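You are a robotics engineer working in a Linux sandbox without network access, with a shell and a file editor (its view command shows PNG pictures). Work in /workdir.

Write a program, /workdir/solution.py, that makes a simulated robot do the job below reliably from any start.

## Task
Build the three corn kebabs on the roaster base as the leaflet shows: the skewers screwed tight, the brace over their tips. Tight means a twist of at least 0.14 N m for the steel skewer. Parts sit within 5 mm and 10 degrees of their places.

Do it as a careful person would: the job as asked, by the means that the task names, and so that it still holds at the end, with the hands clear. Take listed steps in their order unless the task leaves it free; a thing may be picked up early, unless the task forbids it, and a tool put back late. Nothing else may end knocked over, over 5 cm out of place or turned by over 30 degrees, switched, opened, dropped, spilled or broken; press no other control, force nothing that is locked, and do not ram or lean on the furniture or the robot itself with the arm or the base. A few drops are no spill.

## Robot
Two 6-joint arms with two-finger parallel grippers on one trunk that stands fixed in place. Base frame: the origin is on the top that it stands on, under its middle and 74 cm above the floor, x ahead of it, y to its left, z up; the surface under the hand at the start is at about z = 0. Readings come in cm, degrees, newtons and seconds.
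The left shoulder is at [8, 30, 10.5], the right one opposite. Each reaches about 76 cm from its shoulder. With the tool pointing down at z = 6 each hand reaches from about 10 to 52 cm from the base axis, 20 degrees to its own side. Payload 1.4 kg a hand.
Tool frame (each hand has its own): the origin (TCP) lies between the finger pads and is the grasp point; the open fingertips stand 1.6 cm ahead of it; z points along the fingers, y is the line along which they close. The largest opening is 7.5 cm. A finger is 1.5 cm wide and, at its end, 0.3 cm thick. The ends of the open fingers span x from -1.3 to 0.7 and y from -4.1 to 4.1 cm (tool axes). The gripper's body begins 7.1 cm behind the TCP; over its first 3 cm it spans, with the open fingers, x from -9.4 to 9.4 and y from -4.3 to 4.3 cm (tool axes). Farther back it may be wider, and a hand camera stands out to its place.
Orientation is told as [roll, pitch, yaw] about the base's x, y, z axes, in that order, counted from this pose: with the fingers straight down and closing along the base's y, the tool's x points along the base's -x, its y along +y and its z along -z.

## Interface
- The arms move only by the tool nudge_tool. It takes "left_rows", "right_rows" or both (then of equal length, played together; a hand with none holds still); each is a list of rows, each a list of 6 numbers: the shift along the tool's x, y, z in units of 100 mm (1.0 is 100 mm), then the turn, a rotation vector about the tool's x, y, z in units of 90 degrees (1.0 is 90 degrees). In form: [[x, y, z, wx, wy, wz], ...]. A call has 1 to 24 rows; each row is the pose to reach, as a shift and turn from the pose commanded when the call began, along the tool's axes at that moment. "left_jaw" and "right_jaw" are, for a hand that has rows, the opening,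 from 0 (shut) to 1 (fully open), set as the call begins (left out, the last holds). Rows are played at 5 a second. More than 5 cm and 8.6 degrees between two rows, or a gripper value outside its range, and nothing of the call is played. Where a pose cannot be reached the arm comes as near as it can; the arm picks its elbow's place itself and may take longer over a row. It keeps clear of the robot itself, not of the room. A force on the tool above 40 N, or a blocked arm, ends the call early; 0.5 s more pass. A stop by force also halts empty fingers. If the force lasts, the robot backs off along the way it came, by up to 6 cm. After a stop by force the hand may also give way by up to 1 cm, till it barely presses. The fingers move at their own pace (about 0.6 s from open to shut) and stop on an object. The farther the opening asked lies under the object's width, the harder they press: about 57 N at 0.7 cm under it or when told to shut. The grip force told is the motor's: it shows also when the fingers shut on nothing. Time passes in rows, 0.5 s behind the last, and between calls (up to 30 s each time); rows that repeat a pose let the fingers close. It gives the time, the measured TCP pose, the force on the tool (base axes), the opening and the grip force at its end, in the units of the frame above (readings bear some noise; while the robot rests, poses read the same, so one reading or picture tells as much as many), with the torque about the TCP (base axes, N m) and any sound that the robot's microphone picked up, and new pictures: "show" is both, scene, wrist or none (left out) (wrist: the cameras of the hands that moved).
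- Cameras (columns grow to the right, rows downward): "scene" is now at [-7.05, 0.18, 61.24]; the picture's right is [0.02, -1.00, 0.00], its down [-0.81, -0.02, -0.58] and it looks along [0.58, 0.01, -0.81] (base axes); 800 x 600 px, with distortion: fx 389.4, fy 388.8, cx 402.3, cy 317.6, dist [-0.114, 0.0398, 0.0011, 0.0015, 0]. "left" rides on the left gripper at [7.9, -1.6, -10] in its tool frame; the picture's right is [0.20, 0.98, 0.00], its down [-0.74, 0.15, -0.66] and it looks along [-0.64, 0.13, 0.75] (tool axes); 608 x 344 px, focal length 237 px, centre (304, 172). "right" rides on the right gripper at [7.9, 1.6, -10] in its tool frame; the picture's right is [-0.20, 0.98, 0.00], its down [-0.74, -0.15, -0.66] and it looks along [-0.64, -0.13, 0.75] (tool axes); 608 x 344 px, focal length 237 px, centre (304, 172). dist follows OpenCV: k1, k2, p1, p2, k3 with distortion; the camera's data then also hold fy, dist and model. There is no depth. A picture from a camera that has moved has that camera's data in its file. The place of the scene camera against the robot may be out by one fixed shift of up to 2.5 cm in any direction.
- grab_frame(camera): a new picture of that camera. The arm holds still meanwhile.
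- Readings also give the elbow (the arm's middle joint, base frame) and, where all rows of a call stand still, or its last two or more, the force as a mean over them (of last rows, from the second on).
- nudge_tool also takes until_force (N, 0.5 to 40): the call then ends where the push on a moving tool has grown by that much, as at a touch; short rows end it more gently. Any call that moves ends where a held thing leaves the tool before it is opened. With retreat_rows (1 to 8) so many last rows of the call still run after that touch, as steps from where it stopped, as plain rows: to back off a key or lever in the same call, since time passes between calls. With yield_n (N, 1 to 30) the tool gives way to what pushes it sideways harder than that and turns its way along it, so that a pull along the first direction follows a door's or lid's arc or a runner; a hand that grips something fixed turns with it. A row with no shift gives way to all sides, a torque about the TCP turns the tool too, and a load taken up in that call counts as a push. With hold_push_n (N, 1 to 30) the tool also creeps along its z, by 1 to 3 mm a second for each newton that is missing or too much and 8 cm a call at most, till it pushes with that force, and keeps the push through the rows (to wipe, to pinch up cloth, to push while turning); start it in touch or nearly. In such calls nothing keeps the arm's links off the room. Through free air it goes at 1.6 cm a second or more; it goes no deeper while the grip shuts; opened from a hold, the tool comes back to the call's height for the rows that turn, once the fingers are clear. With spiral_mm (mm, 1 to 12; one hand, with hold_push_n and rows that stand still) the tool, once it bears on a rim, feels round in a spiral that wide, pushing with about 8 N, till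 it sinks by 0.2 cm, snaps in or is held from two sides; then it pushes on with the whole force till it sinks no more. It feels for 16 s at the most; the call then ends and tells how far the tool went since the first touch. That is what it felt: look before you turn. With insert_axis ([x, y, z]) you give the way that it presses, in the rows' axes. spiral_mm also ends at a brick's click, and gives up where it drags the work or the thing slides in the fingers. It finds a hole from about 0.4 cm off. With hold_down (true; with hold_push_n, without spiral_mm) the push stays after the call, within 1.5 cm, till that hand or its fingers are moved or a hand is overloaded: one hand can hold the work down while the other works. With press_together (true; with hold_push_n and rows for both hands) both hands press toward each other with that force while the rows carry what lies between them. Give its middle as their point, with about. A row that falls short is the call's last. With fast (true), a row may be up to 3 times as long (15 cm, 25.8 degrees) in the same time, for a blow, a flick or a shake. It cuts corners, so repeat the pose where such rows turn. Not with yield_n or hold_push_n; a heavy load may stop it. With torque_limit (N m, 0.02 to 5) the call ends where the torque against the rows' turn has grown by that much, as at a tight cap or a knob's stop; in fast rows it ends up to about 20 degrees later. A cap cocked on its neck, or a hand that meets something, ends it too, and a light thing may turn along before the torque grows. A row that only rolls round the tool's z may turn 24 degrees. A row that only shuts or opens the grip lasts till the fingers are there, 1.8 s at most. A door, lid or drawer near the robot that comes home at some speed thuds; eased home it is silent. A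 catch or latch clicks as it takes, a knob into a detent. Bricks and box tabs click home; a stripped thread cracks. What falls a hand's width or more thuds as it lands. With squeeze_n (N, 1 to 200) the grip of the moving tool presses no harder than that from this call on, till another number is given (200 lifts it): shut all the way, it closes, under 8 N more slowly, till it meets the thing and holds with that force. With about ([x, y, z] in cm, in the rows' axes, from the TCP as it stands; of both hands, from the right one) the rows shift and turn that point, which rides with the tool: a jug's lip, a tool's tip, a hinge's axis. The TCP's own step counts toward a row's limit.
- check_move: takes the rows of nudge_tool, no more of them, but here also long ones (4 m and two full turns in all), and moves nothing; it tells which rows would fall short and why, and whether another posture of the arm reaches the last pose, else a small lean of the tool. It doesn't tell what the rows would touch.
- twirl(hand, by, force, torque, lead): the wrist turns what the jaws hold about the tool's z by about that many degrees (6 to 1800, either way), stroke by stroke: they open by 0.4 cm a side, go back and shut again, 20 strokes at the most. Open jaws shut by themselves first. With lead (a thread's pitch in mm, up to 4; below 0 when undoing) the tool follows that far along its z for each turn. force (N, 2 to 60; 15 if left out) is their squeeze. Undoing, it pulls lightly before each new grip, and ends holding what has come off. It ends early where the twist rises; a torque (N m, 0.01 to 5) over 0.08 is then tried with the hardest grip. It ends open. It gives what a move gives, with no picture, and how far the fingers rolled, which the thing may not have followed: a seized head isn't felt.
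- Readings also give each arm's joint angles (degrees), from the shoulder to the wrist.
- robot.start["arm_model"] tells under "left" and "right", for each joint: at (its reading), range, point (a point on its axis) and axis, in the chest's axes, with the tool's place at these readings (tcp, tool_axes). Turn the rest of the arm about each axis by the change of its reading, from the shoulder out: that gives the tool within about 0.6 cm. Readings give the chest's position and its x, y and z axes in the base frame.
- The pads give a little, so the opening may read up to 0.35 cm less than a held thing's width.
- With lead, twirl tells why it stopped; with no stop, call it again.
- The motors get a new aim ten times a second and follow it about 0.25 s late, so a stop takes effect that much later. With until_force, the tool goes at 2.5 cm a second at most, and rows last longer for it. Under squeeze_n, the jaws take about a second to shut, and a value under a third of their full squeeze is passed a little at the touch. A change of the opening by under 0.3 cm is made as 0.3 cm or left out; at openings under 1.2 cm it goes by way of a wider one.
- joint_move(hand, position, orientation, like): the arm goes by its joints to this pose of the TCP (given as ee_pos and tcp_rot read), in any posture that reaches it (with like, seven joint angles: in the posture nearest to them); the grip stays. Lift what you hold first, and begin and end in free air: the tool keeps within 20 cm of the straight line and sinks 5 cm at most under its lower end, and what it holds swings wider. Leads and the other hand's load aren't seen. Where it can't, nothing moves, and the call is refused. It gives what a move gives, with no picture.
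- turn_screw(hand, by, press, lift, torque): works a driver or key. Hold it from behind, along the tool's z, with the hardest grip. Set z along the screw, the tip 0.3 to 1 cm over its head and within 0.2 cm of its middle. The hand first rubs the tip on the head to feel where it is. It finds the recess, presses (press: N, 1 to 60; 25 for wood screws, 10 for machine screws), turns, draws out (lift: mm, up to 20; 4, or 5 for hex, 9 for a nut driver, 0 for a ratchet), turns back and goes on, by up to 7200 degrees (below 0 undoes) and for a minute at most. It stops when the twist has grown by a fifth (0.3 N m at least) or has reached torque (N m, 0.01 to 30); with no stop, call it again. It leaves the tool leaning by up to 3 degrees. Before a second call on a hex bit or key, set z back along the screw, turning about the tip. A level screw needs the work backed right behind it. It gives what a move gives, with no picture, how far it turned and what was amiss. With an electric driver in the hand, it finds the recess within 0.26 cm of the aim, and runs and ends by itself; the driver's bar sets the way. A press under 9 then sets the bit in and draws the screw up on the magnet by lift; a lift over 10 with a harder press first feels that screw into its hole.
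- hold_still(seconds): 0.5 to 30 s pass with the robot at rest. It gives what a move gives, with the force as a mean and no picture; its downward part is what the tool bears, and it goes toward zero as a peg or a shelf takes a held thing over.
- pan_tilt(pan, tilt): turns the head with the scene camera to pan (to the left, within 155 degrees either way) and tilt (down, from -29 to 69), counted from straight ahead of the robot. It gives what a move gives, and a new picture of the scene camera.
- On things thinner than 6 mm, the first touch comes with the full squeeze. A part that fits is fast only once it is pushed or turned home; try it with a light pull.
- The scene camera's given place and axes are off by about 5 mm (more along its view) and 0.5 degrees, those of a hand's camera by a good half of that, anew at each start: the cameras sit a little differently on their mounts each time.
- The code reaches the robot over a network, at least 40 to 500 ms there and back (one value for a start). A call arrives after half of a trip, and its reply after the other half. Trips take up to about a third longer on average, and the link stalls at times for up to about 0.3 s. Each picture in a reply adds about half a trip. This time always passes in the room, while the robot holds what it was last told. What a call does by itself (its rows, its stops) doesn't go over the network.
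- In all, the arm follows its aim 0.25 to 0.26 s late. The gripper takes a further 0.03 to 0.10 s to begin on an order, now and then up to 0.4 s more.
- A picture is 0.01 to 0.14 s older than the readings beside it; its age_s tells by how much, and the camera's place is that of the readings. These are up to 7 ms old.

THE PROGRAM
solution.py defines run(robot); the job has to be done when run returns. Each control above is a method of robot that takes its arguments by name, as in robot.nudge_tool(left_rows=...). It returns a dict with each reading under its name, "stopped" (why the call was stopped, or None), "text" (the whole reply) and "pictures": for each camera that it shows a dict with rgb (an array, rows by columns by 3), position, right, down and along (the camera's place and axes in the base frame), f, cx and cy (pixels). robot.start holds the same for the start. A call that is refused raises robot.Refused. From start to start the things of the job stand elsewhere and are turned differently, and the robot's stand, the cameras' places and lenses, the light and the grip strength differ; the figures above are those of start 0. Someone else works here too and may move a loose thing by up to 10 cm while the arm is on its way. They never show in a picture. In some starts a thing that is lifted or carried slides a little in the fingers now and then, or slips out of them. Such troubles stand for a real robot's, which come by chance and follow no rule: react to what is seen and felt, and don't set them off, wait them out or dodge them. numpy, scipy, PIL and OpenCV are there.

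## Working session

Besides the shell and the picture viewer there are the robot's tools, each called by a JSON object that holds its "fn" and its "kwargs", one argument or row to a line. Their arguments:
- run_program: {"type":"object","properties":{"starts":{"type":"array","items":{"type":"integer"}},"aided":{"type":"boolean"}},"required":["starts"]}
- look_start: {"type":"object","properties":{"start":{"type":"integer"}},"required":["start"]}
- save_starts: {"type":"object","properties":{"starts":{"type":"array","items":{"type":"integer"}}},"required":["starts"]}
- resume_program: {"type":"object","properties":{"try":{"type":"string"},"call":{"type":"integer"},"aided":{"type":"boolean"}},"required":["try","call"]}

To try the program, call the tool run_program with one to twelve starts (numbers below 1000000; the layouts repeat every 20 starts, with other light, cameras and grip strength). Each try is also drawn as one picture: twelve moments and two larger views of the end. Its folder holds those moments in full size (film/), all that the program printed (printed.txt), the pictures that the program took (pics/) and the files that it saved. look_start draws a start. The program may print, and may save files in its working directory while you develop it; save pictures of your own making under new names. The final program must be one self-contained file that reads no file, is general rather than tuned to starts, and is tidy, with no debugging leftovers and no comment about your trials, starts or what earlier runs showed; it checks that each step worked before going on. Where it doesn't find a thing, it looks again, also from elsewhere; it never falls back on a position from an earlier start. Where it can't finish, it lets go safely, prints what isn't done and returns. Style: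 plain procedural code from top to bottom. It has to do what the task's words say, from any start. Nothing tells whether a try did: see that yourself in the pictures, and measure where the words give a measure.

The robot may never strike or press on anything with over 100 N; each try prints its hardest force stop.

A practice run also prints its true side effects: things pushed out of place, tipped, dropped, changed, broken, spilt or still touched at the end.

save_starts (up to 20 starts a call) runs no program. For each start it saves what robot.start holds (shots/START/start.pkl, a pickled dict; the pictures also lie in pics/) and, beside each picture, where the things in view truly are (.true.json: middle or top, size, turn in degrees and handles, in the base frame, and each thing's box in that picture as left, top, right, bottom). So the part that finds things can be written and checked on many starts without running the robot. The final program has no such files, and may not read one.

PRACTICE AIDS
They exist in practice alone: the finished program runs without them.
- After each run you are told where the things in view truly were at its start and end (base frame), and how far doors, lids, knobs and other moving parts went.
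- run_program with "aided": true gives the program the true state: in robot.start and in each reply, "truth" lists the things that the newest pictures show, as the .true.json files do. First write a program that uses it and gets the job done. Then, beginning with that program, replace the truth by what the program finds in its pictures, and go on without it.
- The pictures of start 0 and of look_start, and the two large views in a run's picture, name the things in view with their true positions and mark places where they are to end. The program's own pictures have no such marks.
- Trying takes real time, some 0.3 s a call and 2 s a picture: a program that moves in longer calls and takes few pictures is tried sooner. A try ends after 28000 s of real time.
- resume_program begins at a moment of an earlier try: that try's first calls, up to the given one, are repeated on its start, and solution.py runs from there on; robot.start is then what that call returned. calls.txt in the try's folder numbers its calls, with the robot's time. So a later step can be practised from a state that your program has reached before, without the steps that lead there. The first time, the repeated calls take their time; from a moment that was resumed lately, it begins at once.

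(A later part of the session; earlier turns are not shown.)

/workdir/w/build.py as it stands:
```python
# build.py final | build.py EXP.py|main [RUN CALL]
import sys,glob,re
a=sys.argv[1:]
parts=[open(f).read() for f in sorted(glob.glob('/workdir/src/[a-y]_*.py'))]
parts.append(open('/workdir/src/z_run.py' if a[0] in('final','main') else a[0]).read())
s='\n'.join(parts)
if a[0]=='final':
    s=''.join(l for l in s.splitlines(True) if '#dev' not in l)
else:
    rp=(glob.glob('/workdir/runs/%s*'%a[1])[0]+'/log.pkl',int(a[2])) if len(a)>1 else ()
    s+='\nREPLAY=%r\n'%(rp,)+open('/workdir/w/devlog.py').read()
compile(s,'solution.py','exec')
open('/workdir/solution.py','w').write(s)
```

```bash
tail -n +8 /tmp/bash_jobs.1000/7952709d7941/stdout; cat /tmp/bash_jobs.1000/7952709d7941/stderr
```

```text
src/f_find.py:252:    parts.sort(key=lambda part: -part.merit)
023:67 True kept 16 {'corn': 6, 'zucchini': 3, 'sausage': 5} likeness 1.23 merits [1.03, 1.11, 0.96] extra ['sausage', [ 47.2, -50.5,   1. ,  62.8,  58.5,   0. ], 0.64, 'sausage', [ 47.1, -59. ,   1.5,  34. ,  -2.8,   0. ], 0.57] truth missed []
023:55 True kept 16 633 likeness 1.43 merits [1.08, 1.2, 1.13] extra [] truth missed []
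023:56 True kept 16 633 likeness 1.24 merits [1.01, 1.0, 1.06] extra [] truth missed []
023:57 True kept 16 633 likeness 1.46 merits [1.05, 1.13, 1.14] extra [] truth missed []
023:58 True kept 16 633 likeness 1.22 merits [0.96, 1.08, 1.15] extra [] truth missed []
023:59 True kept 16 633 likeness 1.31 merits [0.97, 1.1, 0.93] extra [] truth missed []
018:24 True kept 16 633 likeness 1.28 merits [0.97, 1.22, 1.08] extra [] truth missed []
018:26 True kept 16 633 likeness 1.30 merits [0.99, 1.23, 1.14] extra [] truth missed []
018:28 True kept 16 633 likeness 1.39 merits [1.02, 1.06, 1.1] extra [] truth missed []
018:29 True kept 16 633 likeness 1.28 merits [1.0, 1.17, 1.16] extra [] truth missed []
018:30 True kept 16 633 likeness 1.37 merits [1.03, 1.17, 1.12] extra [] truth missed []
018:31 True kept 16 633 likeness 1.37 merits [1.07, 1.09, 1.07] extra [] truth missed []
018:33 True kept 16 633 likeness 1.40 merits [1.1, 1.09, 1.13] extra [] truth missed []
018:34 True kept 16 633 likeness 1.25 merits [1.02, 1.0, 0.96] extra [] truth missed []
022:40 True kept 16 633 likeness 1.36 merits [1.04, 1.15, 1.07] extra [] truth missed []
022:41 True kept 16 633 likeness 1.45 merits [1.05, 1.06, 1.08] extra [] truth missed []
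022:42 True kept 16 633 likeness 1.34 merits [0.97, 1.22, 1.11] extra [] truth missed []
022:44 True kept 16 633 likeness 0.99 merits [0.87, 1.17, 0.86] extra [] truth missed []
022:46 True kept 16 633 likeness 1.35 merits [1.04, 1.22, 1.21] extra [] truth missed []
022:47 True kept 16 633 likeness 1.38 merits [1.05, 1.15, 0.95] extra [] truth missed []
022:48 True kept 16 633 likeness 1.16 merits [0.9, 1.03, 1.11] extra [] truth missed []
019:27 True kept 16 {'corn': 6, 'zucchini': 3, 'sausage': 5} likeness 1.10 merits [1.02, 1.09, 0.85] extra ['sausage', [ 46.7, -49.8,   1.7,  63.3,  59. ,   0. ], 0.66, 'sausage', [ 46.8, -58.6,   1.7,  37.3,  -3.3,   0. ], 0.65] truth missed []
019:20 True kept 16 633 likeness 1.32 merits [0.98, 1.1, 1.01] extra [] truth missed []
019:21 True kept 16 633 likeness 1.43 merits [1.06, 1.12, 1.1] extra [] truth missed []
019:25 True kept 16 633 likeness 1.35 merits [1.0, 1.02, 1.07] extra [] truth missed []
019:32 True kept 16 633 likeness 1.10 merits [0.88, 1.15, 1.11] extra [] truth missed []
019:35 True kept 16 633 likeness 1.47 merits [1.08, 1.18, 1.14] extra [] truth missed []
019:36 True kept 16 633 likeness 1.36 merits [1.06, 1.11, 1.13] extra [] truth missed []
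019:37 True kept 16 633 likeness 1.32 merits [1.0, 1.05, 1.15] extra [] truth missed []
019:38 True kept 16 633 likeness 1.26 merits [0.92, 1.11, 1.18] extra [] truth missed []
019:39 True kept 16 633 likeness 1.20 merits [0.99, 1.0, 1.11] extra [] truth missed []
019:49 True kept 16 633 likeness 1.45 merits [0.99, 1.14, 1.15] extra [] truth missed []
019:54 True kept 16 633 likeness 1.29 merits [1.01, 1.15, 1.02] extra [] truth missed []
022:50 True kept 16 633 likeness 1.39 merits [0.95, 1.04, 1.11] extra [] truth missed []
022:51 True kept 16 633 likeness 1.44 merits [1.08, 1.16, 1.12] extra [] truth missed []
022:52 True kept 16 633 likeness 1.26 merits [0.94, 1.13, 1.08] extra [] truth missed []
022:53 True kept 16 633 likeness 1.43 merits [1.12, 1.03, 0.96] extra [] truth missed []
023:60 True kept 16 633 likeness 1.25 merits [1.02, 1.14, 1.0] extra [] truth missed []
023:61 True kept 16 633 likeness 1.41 merits [1.03, 1.12, 1.06] extra [] truth missed []
023:62 True kept 16 633 likeness 1.33 merits [1.0, 1.13, 1.04] extra [] truth missed []
023:64 True kept 16 633 likeness 1.31 merits [0.97, 1.21, 0.99] extra [] truth missed []
023:65 True kept 16 633 likeness 1.30 merits [0.99, 1.01, 0.98] extra [] truth missed []
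023:66 True kept 16 633 likeness 1.39 merits [1.07, 1.23, 1.2] extra [] truth missed []
```

```bash
cd /workdir && python3 w/build.py final && python3 w/lint.py && cp solution.py w/final_024.py && rm -rf w/src_024 && cp -r src w/src_024
wc -l solution.py
```

```text
unused top ['run']
long lines []
1989 solution.py
```

{"fn": "run_program", "kwargs": {
  "starts": [68,69,70,71,72,73,74,79,80,84,85,87],
  "aided": false
}}

```text
start 68: the program ran to its end; ended at 1344 s after 785 calls; force stops 0; side effects: none; picture: runs/027_start68/film.png
truly, at the start (base frame, cm): roaster base middle [37.1, 0.6, 1.2], turned -90.0 degrees; corn wheel middle [41.3, 36.7, 2.3], turned -68.0 degrees; corn wheel middle [31.8, 40.7, 1.1], turned -108.0 degrees; corn wheel middle [23.9, 41.4, 1.1], turned 109.0 degrees; zucchini round middle [26.7, -12.7, 1.8], turned 91.0 degrees; zucchini round middle [18.7, -23.8, 0.9], turned 97.0 degrees; zucchini round middle [31.1, -27.9, 2.1], turned 59.0 degrees; sausage round middle [32.6, -17.5, 2.2], turned 35.0 degrees; sausage round middle [37.7, -26.0, 2.2], turned -100.0 degrees; sausage round middle [17.0, -16.1, 1.0], turned 123.0 degrees; corn wheel middle [25.2, 26.3, 2.3], turned -102.0 degrees; corn wheel middle [33.3, 26.3, 2.3], turned -90.0 degrees; corn wheel middle [20.8, 14.8, 1.8], turned -87.0 degrees; skewer brace middle [43.5, 26.3, 3.2], turned -90.0 degrees; steel skewer middle [46.9, -19.8, 8.0], turned -100.0 degrees; steel skewer middle [45.6, -27.4, 8.0], turned -100.0 degrees
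truly, at the end (base frame, cm): roaster base middle [37.1, 0.6, 1.2], turned -90.0 degrees; corn wheel middle [42.3, 0.6, 10.3], turned -118.0 degrees; corn wheel middle [34.4, 5.1, 10.3], turned 123.0 degrees; corn wheel middle [34.5, -4.0, 10.3], turned -21.0 degrees; zucchini round middle [42.3, 0.6, 6.3], turned 14.0 degrees; zucchini round middle [34.4, -4.0, 6.3], turned -177.0 degrees; zucchini round middle [34.5, 5.2, 6.3], turned 119.0 degrees; sausage round middle [34.4, -4.0, 8.2], turned -70.0 degrees; sausage round middle [34.4, 5.1, 8.2], turned 64.0 degrees; corn wheel middle [34.4, -3.8, 4.3], turned 179.0 degrees; corn wheel middle [34.4, 5.1, 4.3], turned -116.0 degrees; corn wheel middle [42.4, 0.6, 4.3], turned 22.0 degrees; skewer brace middle [38.3, 0.5, 13.4], turned -91.0 degrees; steel skewer middle [42.3, 0.6, 8.0], turned -61.0 degrees; steel skewer middle [34.5, 5.1, 8.0], turned -46.0 degrees; steel skewer middle [34.5, -3.9, 8.0], turned -44.0 degrees

start 69: the program ran to its end; ended at 2565 s after 1624 calls; force stops 0; side effects: none; picture: runs/027_start69/film.png
truly, at the start (base frame, cm): roaster base middle [36.6, 5.6, 1.2], turned -89.0 degrees; corn wheel middle [18.5, 23.6, 1.1], turned 103.0 degrees; corn wheel middle [45.2, 40.7, 2.3], turned 115.0 degrees; corn wheel middle [33.7, 46.2, 1.1], turned 12.0 degrees; zucchini round middle [33.8, -28.4, 2.1], turned 132.0 degrees; zucchini round middle [52.7, -30.0, 0.9], turned 15.0 degrees; zucchini round middle [23.9, -22.6, 2.1], turned 104.0 degrees; sausage round middle [35.4, -9.8, 2.2], turned -22.0 degrees; sausage round middle [34.3, -21.2, 2.2], turned -89.0 degrees; sausage round middle [26.0, -37.7, 1.0], turned 34.0 degrees; corn wheel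 middle [18.8, 32.2, 1.1], turned -143.0 degrees; corn wheel middle [34.4, 30.0, 2.3], turned -90.0 degrees; skewer brace middle [44.6, 30.0, 3.2], turned -90.0 degrees; steel skewer middle [42.2, -13.2, 8.0], turned -89.0 degrees; steel skewer middle [42.3, -21.0, 8.0], turned -89.0 degrees; steel skewer middle [42.5, -28.9, 8.0], turned -89.0 degrees
truly, at the end (base frame, cm): roaster base middle [36.8, 5.8, 1.2], turned -91.0 degrees; corn wheel middle [34.2, 10.3, 4.3], turned 172.0 degrees; corn wheel middle [34.1, 1.2, 4.3], turned 55.0 degrees; corn wheel middle [33.7, 46.2, 1.1], turned 12.0 degrees; zucchini round middle [34.2, 10.3, 6.3], turned -177.0 degrees; zucchini round middle [52.7, -30.0, 0.9], turned 15.0 degrees; zucchini round middle [41.9, 5.8, 6.3], turned 167.0 degrees; sausage round middle [35.4, -9.8, 2.2], turned -22.0 degrees; sausage round middle [34.3, -21.2, 2.2], turned -89.0 degrees; sausage round middle [26.0, -37.7, 1.0], turned 34.0 degrees; corn wheel middle [18.8, 32.2, 1.1], turned -143.0 degrees; corn wheel middle [42.1, 5.8, 4.3], turned -140.0 degrees; corn wheel middle [19.6, 43.6, 1.1], turned 92.0 degrees; skewer brace middle [42.7, 36.2, 3.2], turned -92.0 degrees; steel skewer middle [42.0, 5.7, 8.0], turned -71.0 degrees; steel skewer middle [34.2, 10.3, 8.0], turned -102.0 degrees
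Not done, because no zucchini is found within reach. Still to be put on: zucchini, sausage, sausage, sausage, corn, corn, corn, brace.

start 70: the program ran to its end; ended at 1523 s after 1135 calls; force stops 0; side effects: none; picture: runs/027_start70/film.png
truly, at the start (base frame, cm): roaster base middle [39.6, 13.5, 1.2], turned -91.0 degrees; corn wheel middle [21.9, 52.4, 1.1], turned 132.0 degrees; corn wheel middle [17.9, 26.2, 1.1], turned -123.0 degrees; corn wheel middle [42.6, 52.4, 1.8], turned 62.0 degrees; zucchini round middle [34.1, -21.2, 2.1], turned -166.0 degrees; zucchini round middle [34.7, -4.1, 2.1], turned -169.0 degrees; zucchini round middle [26.8, -26.9, 1.5], turned -65.0 degrees; sausage round middle [49.9, -15.1, 1.6], turned -57.0 degrees; sausage round middle [35.5, -12.4, 2.2], turned -86.0 degrees; sausage round middle [20.6, -1.0, 1.5], turned 91.0 degrees; corn wheel middle [29.7, 28.3, 2.3], turned -106.0 degrees; corn wheel middle [34.7, 39.3, 2.3], turned -94.0 degrees; corn wheel middle [22.7, 37.7, 1.9], turned 74.0 degrees; skewer brace middle [45.4, 33.1, 3.2], turned -60.0 degrees; steel skewer middle [43.0, -4.1, 8.0], turned -86.0 degrees; steel skewer middle [43.5, -11.8, 8.0], turned -86.0 degrees
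truly, at the end (base frame, cm): roaster base middle [39.6, 13.5, 1.2], turned -91.0 degrees; corn wheel middle [37.0, 18.0, 10.3], turned 91.0 degrees; corn wheel middle [36.8, 8.9, 10.3], turned -143.0 degrees; corn wheel middle [44.7, 13.4, 10.3], turned -6.0 degrees; zucchini round middle [36.9, 18.1, 6.3], turned -77.0 degrees; zucchini round middle [44.7, 13.4, 6.3], turned -139.0 degrees; zucchini round middle [36.8, 9.0, 6.3], turned 13.0 degrees; sausage round middle [36.8, 9.0, 8.2], turned -26.0 degrees; sausage round middle [36.9, 18.0, 8.2], turned -47.0 degrees; sausage round middle [44.6, 13.4, 8.2], turned -121.0 degrees; corn wheel middle [44.7, 13.3, 4.3], turned -146.0 degrees; corn wheel middle [36.9, 18.0, 4.3], turned -43.0 degrees; corn wheel middle [36.9, 9.1, 4.3], turned -85.0 degrees; skewer brace middle [40.9, 13.5, 13.4], turned -91.0 degrees; steel skewer middle [44.8, 13.4, 8.0], turned -69.0 degrees; steel skewer middle [37.0, 18.0, 8.0], turned -48.0 degrees

start 71: the program ran to its end; ended at 1539 s after 906 calls; force stops 0; side effects: none; picture: runs/027_start71/film.png
truly, at the start (base frame, cm): roaster base middle [39.5, 12.5, 1.2], turned -93.0 degrees; corn wheel middle [27.3, 54.6, 1.1], turned 26.0 degrees; corn wheel middle [25.5, 30.0, 2.3], turned 34.0 degrees; zucchini round middle [18.4, -21.5, 0.9], turned 4.0 degrees; zucchini round middle [19.0, -5.0, 0.9], turned -31.0 degrees; zucchini round middle [27.5, -24.5, 1.7], turned 13.0 degrees; sausage round middle [26.7, -12.2, 2.2], turned -139.0 degrees; sausage round middle [36.0, -11.5, 2.2], turned -90.0 degrees; sausage round middle [34.4, -17.6, 2.2], turned -124.0 degrees; corn wheel middle [49.1, 28.4, 2.3], turned -64.0 degrees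; corn wheel middle [34.4, 40.0, 2.3], turned -90.0 degrees; corn wheel middle [27.2, 40.9, 2.3], turned 40.0 degrees; skewer brace middle [38.5, 52.4, 3.2], turned -110.0 degrees; steel skewer middle [44.0, -3.7, 8.0], turned -90.0 degrees; steel skewer middle [44.0, -11.5, 8.0], turned -90.0 degrees; steel skewer middle [44.0, -19.3, 8.0], turned -90.0 degrees
truly, at the end (base frame, cm): roaster base middle [39.5, 12.5, 1.2], turned -93.0 degrees; corn wheel middle [36.5, 8.3, 10.3], turned -94.0 degrees; corn wheel middle [37.2, 17.1, 4.3], turned -26.0 degrees; corn wheel middle [37.1, 17.2, 10.3], turned -121.0 degrees; zucchini round middle [36.5, 8.2, 6.3], turned 107.0 degrees; zucchini round middle [44.6, 12.2, 6.3], turned 9.0 degrees; zucchini round middle [37.1, 17.2, 6.3], turned -180.0 degrees; sausage round middle [37.1, 17.2, 8.2], turned -97.0 degrees; sausage round middle [44.5, 12.2, 8.2], turned -66.0 degrees; sausage round middle [36.5, 8.3, 8.2], turned -94.0 degrees; corn wheel middle [44.7, 12.2, 4.3], turned -53.0 degrees; corn wheel middle [36.6, 8.1, 4.3], turned -149.0 degrees; corn wheel middle [44.7, 12.2, 10.3], turned -39.0 degrees; skewer brace middle [38.7, 11.5, 13.4], turned 146.0 degrees; steel skewer middle [44.7, 12.2, 8.0], turned -63.0 degrees; steel skewer middle [37.1, 17.2, 8.0], turned -61.0 degrees

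start 72: the program ran to its end; ended at 1207 s after 850 calls; force stops 0; side effects: none; picture: runs/027_start72/film.png
truly, at the start (base frame, cm): roaster base middle [37.7, -6.8, 1.2], turned -91.0 degrees; corn wheel middle [20.4, 29.8, 1.1], turned 98.0 degrees; corn wheel middle [18.5, 19.8, 1.1], turned -122.0 degrees; corn wheel middle [34.7, 26.9, 2.3], turned 119.0 degrees; zucchini round middle [32.0, -21.8, 2.1], turned 70.0 degrees; zucchini round middle [16.9, -18.9, 0.9], turned -27.0 degrees; sausage round middle [27.2, -29.0, 2.2], turned -107.0 degrees; sausage round middle [36.0, -31.5, 2.2], turned -90.0 degrees; sausage round middle [50.3, -27.1, 1.0], turned 161.0 degrees; corn wheel middle [27.7, 37.4, 1.1], turned 179.0 degrees; corn wheel middle [34.4, 20.0, 2.3], turned -90.0 degrees; corn wheel middle [27.6, 24.9, 2.3], turned -88.0 degrees; skewer brace middle [47.6, 16.3, 3.2], turned -90.0 degrees; steel skewer middle [44.0, -23.7, 8.0], turned -90.0 degrees; steel skewer middle [44.0, -31.5, 8.0], turned -90.0 degrees; steel skewer middle [44.0, -39.3, 8.0], turned -90.0 degrees
truly, at the end (base frame, cm): roaster base middle [37.7, -6.8, 1.2], turned -91.0 degrees; corn wheel middle [35.1, -2.1, 10.3], turned 108.0 degrees; corn wheel middle [35.1, -2.1, 4.3], turned 147.0 degrees; corn wheel middle [42.9, -6.8, 10.3], turned 89.0 degrees; zucchini round middle [42.8, -6.9, 6.3], turned 80.0 degrees; zucchini round middle [35.0, -2.2, 6.3], turned -107.0 degrees; zucchini round middle [34.9, -11.3, 6.3], turned -110.0 degrees; sausage round middle [35.1, -2.3, 8.2], turned -35.0 degrees; sausage round middle [34.9, -11.2, 8.2], turned -61.0 degrees; sausage round middle [42.8, -6.8, 8.2], turned -169.0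 degrees; corn wheel middle [34.9, -11.2, 10.3], turned 80.0 degrees; corn wheel middle [42.9, -6.8, 4.3], turned -130.0 degrees; corn wheel middle [34.9, -11.2, 4.3], turned -158.0 degrees; skewer brace middle [39.1, -6.9, 13.4], turned -92.0 degrees; steel skewer middle [42.9, -6.9, 8.0], turned -63.0 degrees; steel skewer middle [35.1, -2.2, 8.0], turned -42.0 degrees

start 73: the program ran to its end; ended at 1427 s after 825 calls; force stops 0; side effects: none; picture: runs/027_start73/film.png
truly, at the start (base frame, cm): roaster base middle [38.2, 7.8, 1.2], turned -93.0 degrees; corn wheel middle [39.5, 51.0, 1.1], turned -168.0 degrees; corn wheel middle [34.1, 26.7, 2.3], turned 70.0 degrees; zucchini round middle [25.9, -12.5, 2.1], turned -78.0 degrees; zucchini round middle [49.9, -13.0, 1.7], turned 168.0 degrees; zucchini round middle [29.8, -31.4, 0.9], turned 90.0 degrees; sausage round middle [20.7, 20.7, 1.0], turned -81.0 degrees; sausage round middle [36.4, -17.0, 2.2], turned -88.0 degrees; sausage round middle [16.9, -5.8, 1.0], turned -154.0 degrees; corn wheel middle [31.3, 46.7, 2.3], turned -141.0 degrees; corn wheel middle [34.4, 35.0, 2.3], turned -90.0 degrees; corn wheel middle [26.3, 35.4, 2.3], turned -67.0 degrees; skewer brace middle [47.5, 38.8, 3.2], turned -100.0 degrees; steel skewer middle [44.1, -8.9, 8.0], turned -88.0 degrees; steel skewer middle [44.4, -16.7, 8.0], turned -88.0 degrees; steel skewer middle [44.7, -24.5, 8.0], turned -88.0 degrees
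truly, at the end (base frame, cm): roaster base middle [38.2, 7.8, 1.2], turned -93.0 degrees; corn wheel middle [35.3, 3.4, 10.3], turned 112.0 degrees; corn wheel middle [43.3, 7.6, 10.3], turned -71.0 degrees; corn wheel middle [43.4, 7.6, 4.3], turned 51.0 degrees; zucchini round middle [43.3, 7.6, 6.3], turned -48.0 degrees; zucchini round middle [35.7, 12.4, 6.3], turned -151.0 degrees; zucchini round middle [35.2, 3.4, 6.3], turned 61.0 degrees; sausage round middle [43.4, 7.5, 8.2], turned -26.0 degrees; sausage round middle [35.7, 12.4, 8.2], turned -47.0 degrees; sausage round middle [35.3, 3.4, 8.2], turned 165.0 degrees; corn wheel middle [35.7, 12.5, 10.3], turned 159.0 degrees; corn wheel middle [35.7, 12.5, 4.3], turned -130.0 degrees; corn wheel middle [35.2, 3.4, 4.3], turned -156.0 degrees; skewer brace middle [39.5, 7.7, 13.4], turned -94.0 degrees; steel skewer middle [43.3, 7.5, 8.0], turned -61.0 degrees; steel skewer middle [35.8, 12.4, 8.0], turned -47.0 degrees

start 74: the program ran to its end; ended at 1216 s after 914 calls; force stops 0; side effects: none; picture: runs/027_start74/film.png
truly, at the start (base frame, cm): roaster base middle [37.8, 15.0, 1.2], turned -99.0 degrees; corn wheel middle [48.0, 31.9, 2.3], turned -162.0 degrees; corn wheel middle [16.9, 32.5, 1.1], turned 32.0 degrees; corn wheel middle [23.7, 32.7, 2.3], turned 0.0 degrees; zucchini round middle [18.6, -19.9, 0.9], turned 57.0 degrees; zucchini round middle [26.6, -27.9, 0.9], turned 142.0 degrees; zucchini round middle [50.2, -13.1, 1.5], turned -110.0 degrees; sausage round middle [17.3, -11.3, 1.0], turned -99.0 degrees; sausage round middle [36.0, -11.5, 2.2], turned -90.0 degrees; sausage round middle [49.6, -20.3, 1.7], turned -164.0 degrees; corn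 wheel middle [36.2, 55.8, 1.1], turned 138.0 degrees; corn wheel middle [34.4, 40.0, 2.3], turned -90.0 degrees; corn wheel middle [33.8, 30.6, 2.3], turned -105.0 degrees; skewer brace middle [48.1, 44.7, 3.2], turned -143.0 degrees; steel skewer middle [44.0, -3.7, 8.0], turned -90.0 degrees; steel skewer middle [44.0, -11.5, 8.0], turned -90.0 degrees
truly, at the end (base frame, cm): roaster base middle [37.8, 15.0, 1.2], turned -99.0 degrees; corn wheel middle [42.8, 14.2, 4.3], turned 178.0 degrees; corn wheel middle [34.6, 10.9, 10.3], turned -9.0 degrees; corn wheel middle [34.5, 10.8, 4.3], turned 20.0 degrees; zucchini round middle [42.8, 14.2, 6.3], turned 176.0 degrees; zucchini round middle [34.5, 10.9, 6.3], turned -139.0 degrees; zucchini round middle [35.8, 19.8, 6.3], turned -70.0 degrees; sausage round middle [42.8, 14.2, 8.2], turned -43.0 degrees; sausage round middle [35.8, 19.9, 8.2], turned -62.0 degrees; sausage round middle [34.5, 10.9, 8.2], turned -135.0 degrees; corn wheel middle [43.0, 14.1, 10.3], turned 68.0 degrees; corn wheel middle [35.9, 19.9, 10.3], turned -130.0 degrees; corn wheel middle [35.8, 19.8, 4.3], turned -125.0 degrees; skewer brace middle [36.9, 13.9, 13.4], turned 141.0 degrees; steel skewer middle [35.9, 19.8, 8.0], turned -51.0 degrees; steel skewer middle [42.9, 14.2, 8.0], turned -59.0 degrees

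start 79: the program ran to its end; ended at 1568 s after 1076 calls; force stops 0; side effects: none; picture: runs/027_start79/film.png
truly, at the start (base frame, cm): roaster base middle [32.6, 9.1, 1.2], turned -90.0 degrees; corn wheel middle [17.4, 45.1, 1.9], turned 49.0 degrees; corn wheel middle [20.6, 52.5, 1.1], turned -15.0 degrees; corn wheel middle [38.0, 23.7, 2.3], turned 161.0 degrees; zucchini round middle [19.0, -8.3, 2.1], turned -76.0 degrees; zucchini round middle [30.8, -10.1, 2.1], turned 11.0 degrees; zucchini round middle [24.1, -21.7, 2.1], turned 155.0 degrees; sausage round middle [19.8, -32.0, 1.0], turned -144.0 degrees; sausage round middle [30.5, -15.4, 2.2], turned -90.0 degrees; sausage round middle [44.6, -20.1, 1.0], turned 42.0 degrees; corn wheel middle [31.7, 46.3, 2.3], turned -77.0 degrees; corn wheel middle [29.4, 35.0, 2.3], turned -90.0 degrees; corn wheel middle [15.6, 22.5, 1.1], turned 55.0 degrees; skewer brace middle [43.4, 40.2, 3.2], turned 104.0 degrees; steel skewer middle [38.5, -7.7, 8.0], turned -90.0 degrees; steel skewer middle [38.5, -15.5, 8.0], turned -90.0 degrees
truly, at the end (base frame, cm): roaster base middle [32.5, 9.1, 1.2], turned -90.0 degrees; corn wheel middle [29.9, 13.7, 10.3], turned -124.0 degrees; corn wheel middle [29.8, 4.7, 10.3], turned -125.0 degrees; corn wheel middle [37.7, 9.0, 4.3], turned 121.0 degrees; zucchini round middle [29.8, 13.6, 6.3], turned -105.0 degrees; zucchini round middle [37.7, 9.0, 6.3], turned 20.0 degrees; zucchini round middle [29.9, 4.5, 6.3], turned -135.0 degrees; sausage round middle [29.8, 4.6, 8.2], turned -4.0 degrees; sausage round middle [37.7, 9.1, 8.2], turned -69.0 degrees; sausage round middle [29.8, 13.6, 8.2], turned 92.0 degrees; corn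 wheel middle [29.8, 4.7, 4.3], turned -157.0 degrees; corn wheel middle [29.9, 13.6, 4.3], turned -160.0 degrees; corn wheel middle [37.7, 9.1, 10.3], turned -24.0 degrees; skewer brace middle [31.8, 10.3, 13.4], turned 29.0 degrees; steel skewer middle [37.7, 9.1, 8.0], turned -59.0 degrees; steel skewer middle [29.9, 13.6, 8.0], turned -41.0 degrees

start 80: the program ran to its end; ended at 1520 s after 991 calls; force stops 0; side effects: none; picture: runs/027_start80/film.png
truly, at the start (base frame, cm): roaster base middle [32.3, -0.3, 1.2], turned -91.0 degrees; corn wheel middle [17.2, 22.6, 1.1], turned -91.0 degrees; corn wheel middle [23.6, 39.6, 1.8], turned 86.0 degrees; corn wheel middle [33.3, 38.7, 2.0], turned 150.0 degrees; zucchini round middle [24.8, -19.4, 2.1], turned -102.0 degrees; zucchini round middle [44.3, -19.9, 1.5], turned 102.0 degrees; zucchini round middle [44.0, -29.1, 1.7], turned -16.0 degrees; sausage round middle [38.4, -13.2, 1.7], turned -8.0 degrees; sausage round middle [30.4, -26.6, 2.2], turned -87.0 degrees; sausage round middle [12.9, -19.8, 1.0], turned -147.0 degrees; corn wheel middle [15.4, 30.6, 1.1], turned -167.0 degrees; corn wheel middle [30.7, 25.7, 2.3], turned -90.0 degrees; corn wheel middle [21.6, 14.8, 2.3], turned -99.0 degrees; skewer brace middle [45.9, 28.9, 3.2], turned -77.0 degrees; steel skewer middle [38.1, -18.4, 8.0], turned -87.0 degrees; steel skewer middle [38.4, -26.2, 8.0], turned -87.0 degrees
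truly, at the end (base frame, cm): roaster base middle [32.3, -0.3, 1.2], turned -91.0 degrees; corn wheel middle [29.4, -4.8, 4.3], turned 168.0 degrees; corn wheel middle [29.7, 4.2, 10.3], turned -35.0 degrees; corn wheel middle [37.4, -0.4, 10.3], turned 63.0 degrees; zucchini round middle [37.4, -0.5, 6.3], turned -131.0 degrees; zucchini round middle [29.7, 4.2, 6.3], turned 154.0 degrees; zucchini round middle [29.5, -4.7, 6.3], turned 48.0 degrees; sausage round middle [29.7, 4.2, 8.2], turned -18.0 degrees; sausage round middle [29.6, -4.9, 8.2], turned -108.0 degrees; corn wheel middle [29.5, -4.7, 10.3], turned 33.0 degrees; corn wheel middle [29.7, 4.3, 4.3], turned -150.0 degrees; corn wheel middle [37.4, -0.3, 4.3], turned -140.0 degrees; skewer brace middle [33.6, -0.3, 13.4], turned -90.0 degrees; steel skewer middle [37.5, -0.4, 8.0], turned -59.0 degrees; steel skewer middle [29.7, 4.2, 8.0], turned -42.0 degrees; steel skewer middle [29.6, -4.8, 8.0], turned -17.0 degrees

start 84: the program ran to its end; ended at 1386 s after 862 calls; force stops 0; side effects: none; picture: runs/027_start84/film.png
truly, at the start (base frame, cm): roaster base middle [39.8, 8.5, 1.2], turned -94.0 degrees; corn wheel middle [29.2, 52.4, 1.1], turned 63.0 degrees; corn wheel middle [38.3, 50.4, 1.1], turned -32.0 degrees; corn wheel middle [46.5, 24.4, 2.3], turned 39.0 degrees; zucchini round middle [19.5, -6.8, 0.9], turned 2.0 degrees; zucchini round middle [32.8, -23.5, 2.1], turned 46.0 degrees; zucchini round middle [24.8, -16.3, 0.9], turned -79.0 degrees; sausage round middle [24.0, -31.7, 1.0], turned 16.0 degrees; sausage round middle [39.7, -17.1, 2.2], turned -90.0 degrees; sausage round middle [53.2, -16.1, 1.7], turned -131.0 degrees; corn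 wheel middle [20.8, 32.2, 1.1], turned -68.0 degrees; corn wheel middle [34.4, 35.0, 2.3], turned -90.0 degrees; corn wheel middle [23.0, 21.4, 1.8], turned -2.0 degrees; skewer brace middle [46.1, 36.6, 3.2], turned -99.0 degrees; steel skewer middle [47.7, -9.3, 8.0], turned -90.0 degrees; steel skewer middle [47.7, -17.1, 8.0], turned -90.0 degrees
truly, at the end (base frame, cm): roaster base middle [39.8, 8.5, 1.2], turned -94.0 degrees; corn wheel middle [36.9, 4.1, 10.3], turned -26.0 degrees; corn wheel middle [37.5, 13.2, 10.3], turned -121.0 degrees; corn wheel middle [45.0, 8.1, 4.3], turned 8.0 degrees; zucchini round middle [44.8, 8.2, 6.3], turned 43.0 degrees; zucchini round middle [36.8, 4.0, 6.3], turned 76.0 degrees; zucchini round middle [37.5, 13.2, 6.3], turned -90.0 degrees; sausage round middle [36.8, 4.2, 8.2], turned 6.0 degrees; sausage round middle [44.8, 8.2, 8.2], turned -68.0 degrees; sausage round middle [37.4, 13.1, 8.2], turned -117.0 degrees; corn wheel middle [44.9, 8.2, 10.3], turned -58.0 degrees; corn wheel middle [36.8, 4.1, 4.3], turned -145.0 degrees; corn wheel middle [37.6, 13.1, 4.3], turned 60.0 degrees; skewer brace middle [41.1, 8.3, 13.4], turned -95.0 degrees; steel skewer middle [44.9, 8.1, 8.0], turned -70.0 degrees; steel skewer middle [37.5, 13.1, 8.0], turned -39.0 degrees

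start 85: the program ran to its end; ended at 1221 s after 814 calls; force stops 0; side effects: none; picture: runs/027_start85/film.png
truly, at the start (base frame, cm): roaster base middle [40.0, -0.5, 1.2], turned -98.0 degrees; corn wheel middle [23.2, 36.4, 2.0], turned 20.0 degrees; corn wheel middle [34.8, 42.5, 1.1], turned -62.0 degrees; corn wheel middle [19.3, 19.7, 1.1], turned 117.0 degrees; zucchini round middle [30.9, -25.2, 2.1], turned -96.0 degrees; zucchini round middle [18.2, -23.7, 0.9], turned 158.0 degrees; zucchini round middle [50.0, -20.3, 1.6], turned 86.0 degrees; sausage round middle [36.0, -26.5, 2.2], turned -90.0 degrees; sausage round middle [49.6, -36.3, 1.7], turned -117.0 degrees; corn wheel middle [23.4, 29.6, 2.1], turned -10.0 degrees; corn wheel middle [35.1, 27.4, 2.3], turned -88.0 degrees; corn wheel middle [42.9, 21.9, 2.3], turned 120.0 degrees; skewer brace middle [47.0, 40.0, 3.2], turned -14.0 degrees; steel skewer middle [44.0, -18.7, 8.0], turned -90.0 degrees; steel skewer middle [44.0, -26.5, 8.0], turned -90.0 degrees; steel skewer middle [44.0, -34.3, 8.0], turned -90.0 degrees
truly, at the end (base frame, cm): roaster base middle [40.0, -0.5, 1.2], turned -98.0 degrees; corn wheel middle [45.1, -1.1, 10.3], turned -132.0 degrees; corn wheel middle [36.7, -4.6, 10.3], turned 169.0 degrees; corn wheel middle [36.8, -4.7, 4.3], turned 37.0 degrees; zucchini round middle [37.9, 4.3, 6.3], turned -37.0 degrees; zucchini round middle [36.7, -4.7, 6.3], turned -113.0 degrees; zucchini round middle [45.0, -1.3, 6.3], turned 125.0 degrees; sausage round middle [36.7, -4.6, 8.2], turned -10.0 degrees; sausage round middle [45.0, -1.2, 8.2], turned -60.0 degrees; sausage round middle [37.9, 4.3, 8.2], turned -60.0 degrees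; corn wheel middle [37.9, 4.2, 10.3], turned 51.0 degrees; corn wheel middle [37.9, 4.3, 4.3], turned -118.0 degrees; corn wheel middle [45.1, -1.2, 4.3], turned 100.0 degrees; skewer brace middle [41.3, -0.6, 13.4], turned -97.0 degrees; steel skewer middle [45.1, -1.2, 8.0], turned -62.0 degrees; steel skewer middle [38.0, 4.3, 8.0], turned -50.0 degrees

start 87: the program ran to its end; ended at 1469 s after 924 calls; force stops 0; side effects: none; picture: runs/027_start87/film.png
truly, at the start (base frame, cm): roaster base middle [37.5, -6.0, 1.2], turned -90.0 degrees; corn wheel middle [39.1, 9.4, 2.3], turned -53.0 degrees; corn wheel middle [18.8, 18.0, 1.1], turned -146.0 degrees; corn wheel middle [33.1, 26.4, 2.3], turned -79.0 degrees; zucchini round middle [23.2, -21.2, 2.1], turned 41.0 degrees; zucchini round middle [34.0, -22.8, 2.1], turned 8.0 degrees; zucchini round middle [27.8, -27.5, 2.1], turned -155.0 degrees; sausage round middle [32.6, 5.5, 1.5], turned 2.0 degrees; sausage round middle [34.9, -32.0, 2.2], turned -86.0 degrees; sausage round middle [52.0, -36.3, 1.0], turned -55.0 degrees; corn wheel middle [19.4, 28.8, 1.1], turned -7.0 degrees; corn wheel middle [34.4, 20.0, 2.3], turned -90.0 degrees; corn wheel middle [31.0, 37.3, 1.1], turned 167.0 degrees; skewer brace middle [46.7, 30.4, 3.2], turned -47.0 degrees; steel skewer middle [42.4, -23.7, 8.0], turned -86.0 degrees; steel skewer middle [42.9, -31.5, 8.0], turned -86.0 degrees
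truly, at the end (base frame, cm): roaster base middle [37.4, -6.0, 1.2], turned -90.0 degrees; corn wheel middle [42.6, -6.0, 4.3], turned -72.0 degrees; corn wheel middle [34.8, -10.5, 4.3], turned 157.0 degrees; corn wheel middle [42.6, -5.9, 10.3], turned -120.0 degrees; zucchini round middle [34.8, -1.4, 6.3], turned 0.0 degrees; zucchini round middle [42.5, -6.0, 6.3], turned 28.0 degrees; zucchini round middle [34.7, -10.6, 6.3], turned -95.0 degrees; sausage round middle [34.8, -10.5, 8.2], turned -107.0 degrees; sausage round middle [42.6, -6.0, 8.2], turned -57.0 degrees; sausage round middle [34.9, -1.6, 8.2], turned 5.0 degrees; corn wheel middle [34.9, -1.6, 10.3], turned 31.0 degrees; corn wheel middle [34.8, -1.5, 4.3], turned -109.0 degrees; corn wheel middle [34.8, -10.5, 10.3], turned 76.0 degrees; skewer brace middle [38.7, -5.9, 13.4], turned -90.0 degrees; steel skewer middle [42.6, -6.1, 8.0], turned -59.0 degrees; steel skewer middle [34.8, -1.5, 8.0], turned -41.0 degrees
```

View /workdir/runs/027_start69/film.png

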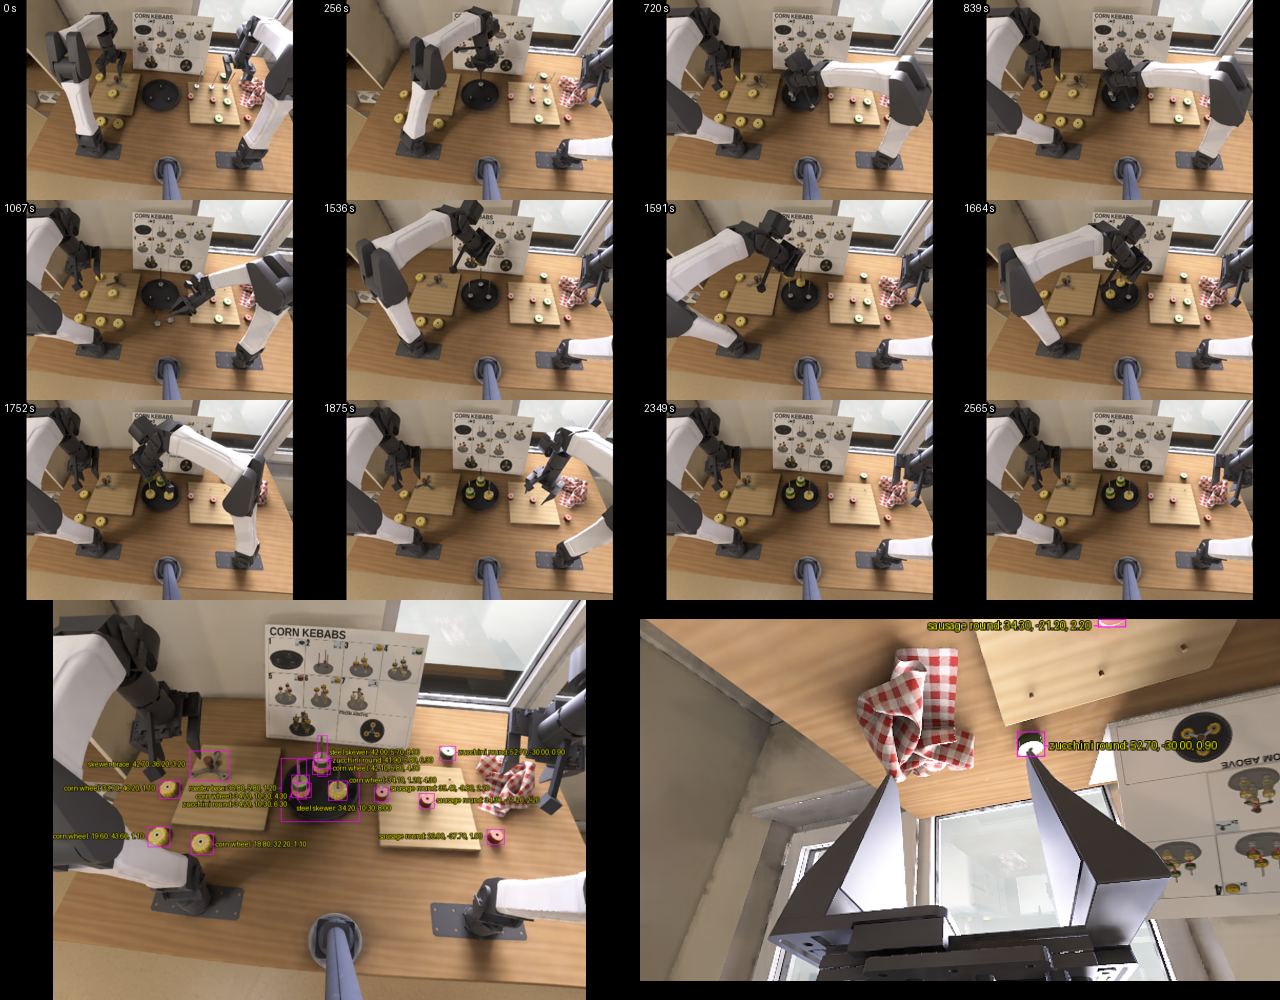

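{"fn": "save_starts", "kwargs": {
  "starts": [68,69,70,71,72,73,74,79,80,84,85,87]
}}

```text
shots/68: start.pkl, pics/000_scene.true.json, pics/000_right.true.json, pics/000_left.true.json
shots/69: start.pkl, pics/000_scene.true.json, pics/000_right.true.json, pics/000_left.true.json
shots/70: start.pkl, pics/000_scene.true.json, pics/000_right.true.json, pics/000_left.true.json
shots/71: start.pkl, pics/000_scene.true.json, pics/000_right.true.json, pics/000_left.true.json
shots/72: start.pkl, pics/000_scene.true.json, pics/000_right.true.json, pics/000_left.true.json
shots/73: start.pkl, pics/000_scene.true.json, pics/000_right.true.json, pics/000_left.true.json
shots/74: start.pkl, pics/000_scene.true.json, pics/000_right.true.json, pics/000_left.true.json
shots/79: start.pkl, pics/000_scene.true.json, pics/000_right.true.json, pics/000_left.true.json
shots/80: start.pkl, pics/000_scene.true.json, pics/000_right.true.json, pics/000_left.true.json
shots/84: start.pkl, pics/000_scene.true.json, pics/000_right.true.json, pics/000_left.true.json
shots/85: start.pkl, pics/000_scene.true.json, pics/000_right.true.json, pics/000_left.true.json
shots/87: start.pkl, pics/000_scene.true.json, pics/000_right.true.json, pics/000_left.true.json
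```

```bash
cd /workdir
sed -n '/^def grasp_at/,/^def plan_put/p' solution.py; sed -n '/^def plans_for/,/^def plan_strokes/p' solution.py
```

```text
def grasp_at(height, pitch, spin=0.0):
    axes = tool_axes(spin, pitch)
    return height * UP - axes @ PAD, axes


def grasp_heights(kind, pitch):
    """Rounds are held as low as the fingertips allow, skewers as low as leaves the hand clear of tip and ground.
    Fingers that come from the side may take a skewer anywhere, best by its nut."""
    cosine, sine = np.cos(np.radians(pitch)), abs(np.sin(np.radians(pitch)))
    if kind in ROUNDS:
        return [0.8 * cosine + 1.05 * sine + 0.25]
    if kind == "brace":
        return [3.3]
    if abs(pitch) > 70:
        return [NUT_HEIGHT / 2, 3.5, 5, 7]
    return [min(4.3 + 0.2 * max(44 - abs(pitch), 0, abs(pitch) - 50), 8)]


def girth(kind, grasp):
    """How wide a part is between the pads."""
    return 2 * NUT_RADIUS if kind == "skewer" and (grasp[0] + grasp[1] @ PAD)[2] < NUT_HEIGHT else WIDTHS[kind]


def posture(hand, point, axes, grasp):
    """The joint angles at which a part in this grasp has this pose."""
    return joints_for(hand, point + axes @ grasp[0], axes @ grasp[1])


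def ease(q):
    """How comfortable a posture is."""
    return min(joint_room(q), 15) / 30 - abs(q[5]) / 200 - abs(q[4]) / 200


def way_in(hand, q, width, room):
    """A posture a little way off, from which the open hand has a straight way to this one."""
    point, axes = true_pose(hand, q)
    back = unit(axes[:, 0] * [1, 1, 0])
    for up, aside in ((4.5, 0), (4, 3), (4, -3), (8.5, 0), (1.5, 5), (3, -7), (1.5, -7), (6, -5), (6, 5)):
        path = line(hand, (point, axes), (point + up * UP + aside * back, axes))
        if (joint_room(path[-1]) > 2 and min(clearance(hand, path[-1], w, room) for w in (0, width)) > 0.7
                and all(clearance(hand, q, width, room) > 0 for q in path)):
            return path[-1]
    return None


def picks(hand, part, pitch):
    """Yields ways to take hold of a part with the fingers at this pitch to its axis, best first."""
    room, others, options = obstacles(hand), obstacles(hand, part), []
    places = [part.x]
    if part.kind in ROUNDS and lies(part.x):
        places.append(place_of(part.x[:3] + axis_of(part.x) * ROUNDS[part.kind][1], axes_of(part.x) @ about(0, 180)))
    for x, height, spin in product(places, grasp_heights(part.kind, pitch), range(0, 360, 10)):
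        point, axes = grasp_at(height, pitch, spin)
        for higher, spare in ((0, PLAY), (0, 1.0), (0.35, 1.0)) + ((0.55, 1.0),) * lies(part.x):
            grasp = point + higher * axes_of(x)[2], axes
            q, width = posture(hand, x[:3], axes_of(x), grasp), girth(part.kind, grasp) + spare
            untried = all(distance(q, bad) > 2.5 for bad in S.failed)
            if joint_room(q) > 3 and untried and clearance(hand, q, width, room) > 0:
                lifted = posture(hand, x[:3] + UP, axes_of(x), grasp)
                score = min(clearance(hand, lifted, width, others), 1) + min(off_body(hand, q), 7) / 5
                score += ease(q) + spare / 2 - higher - height / 4
                options.append(SimpleNamespace(hand=hand, part=part, x=x, grasp=grasp, q=q, width=width, score=score))
                break
    for option in sorted(options, key=lambda option: -option.score):
        lifted = posture(hand, option.x[:3] + LIFT * UP, axes_of(option.x), option.grasp)
        if clearance(hand, lifted, 0, others) > 0:
            option.entry = way_in(hand, option.q, option.width, room)
            if option.entry is not None and allowed_loosely(hand, [*np.linspace(option.entry, option.q, 4), lifted]):
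                yield option


def plan_mount(hand, kind, grasp, site, ahead=False):
    """The part's axes with which it best goes down onto a site, and how low it gets; or None.
    Ahead of the pick any such axes will do, but they must leave room to spare."""
    room, width, best = obstacles(hand), WIDTHS[kind] + 1.2, None
    heights = np.linspace(site.top[2] + HOVER, site.seat, int(2 * (site.top[2] + HOVER - site.seat)) + 2)
    for yaw in site.yaws:
        path, gaps = [posture(hand, np.r_[site.top[:2], heights[0]], about(2, yaw), grasp)], []
        while joint_room(path[-1]) > (5 if ahead else 2.5) and len(gaps) < len(heights):
            gaps.append(clearance(hand, path[-1], width, room))
            if gaps[-1] < (0.05 if ahead else -0.1):
                gaps.pop()
                break
            height = heights[min(len(gaps), len(heights) - 1)]
            path.append(posture(hand, np.r_[site.top[:2], height], about(2, yaw), grasp))
        if gaps and heights[len(gaps) - 1] <= site.seat + site.slide + 0.01:
            low = heights[len(gaps) - 1]
            score = ease(path[0]) + min(gaps[0], 2) / 2 + min(np.median(gaps), 1) - 0.4 * low
            if best is None or score > best.score:
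                best = SimpleNamespace(axes=about(2, yaw), low=low, score=score)
            if ahead:
                break
    return best


def nearer_first(point):
    return sorted(HANDS, key=lambda hand: norm(point - shoulder(hand)))


def plan_direct(part, site):
    """A pick with which the part can go straight onto the site, or None."""
    pitches = (44, 40, 48, 35, 30, 25, 20) if part.kind == "skewer" else (30, 35, 25, 40, 44, 20, 50, 57, 65)
    if lies(part.x):
        pitches = (65, 58, 72) if part.kind in ROUNDS else ()
    for pitch, hand in product(pitches, nearer_first(part.x[:3])):
        for pick in picks(hand, part, pitch):
            if plan_mount(hand, part.kind, pick.grasp, site, True):
                return pick
            if part.kind != "brace":
                break
    return None


def free_spots(part):
    """Level places with room all round, those in front of the base first."""
    points = lattice((14, 2), (44, 2), 0) + [28, 0, 0]
    room = np.vstack([obstacles(hand, part) for hand in HANDS])
    room = room[room[:, 2] - room[:, 3] < 4]
    reach = abs(PART_BALLS[part.kind][:, :2]).max() + 1.5
    for point in sorted(points, key=lambda point: norm(point - S.base[:3] + [16, 0, 0])):
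        on_board = above_ground(point + np.vstack([arc(reach), np.zeros(3)]) + 0.5 * UP) < 0
        gap = (cdist([point[:2]], room[:, :2]) - room[:, 3]).min()
        if (on_board.all() or not on_board.any()) and gap > reach + 1.5:
            yield point + BOARD * on_board[0] * UP


def can_put(hand, part, grasp, x, room, margin):
    """Whether the hand has room to lower a part in this grasp to the place x and to let it go."""
    width, path = girth(part.kind, grasp) + 1.2, [posture(hand, x[:3] + z * UP, axes_of(x), grasp) for z in (0.1, 2, 4)]
    return (all(joint_room(q) > 3 + 5 * margin and clearance(hand, q, width, room) > margin for q in path)
            and allowed_loosely(hand, path))


def plan_put(hand, part, grasp, spot):
def plans_for(parts, site):
    """Yields picks of these parts, each with the place where it has to be set down first (None for the direct ones)."""
    for pick in filter(None, (plan_direct(part, site) for part in parts)):
        yield pick, None
    yield from filter(None, (plan_relay(part, site) or plan_rescue(part, site) for part in parts))


def plan_strokes(foot, height, pitches, width, least):
```

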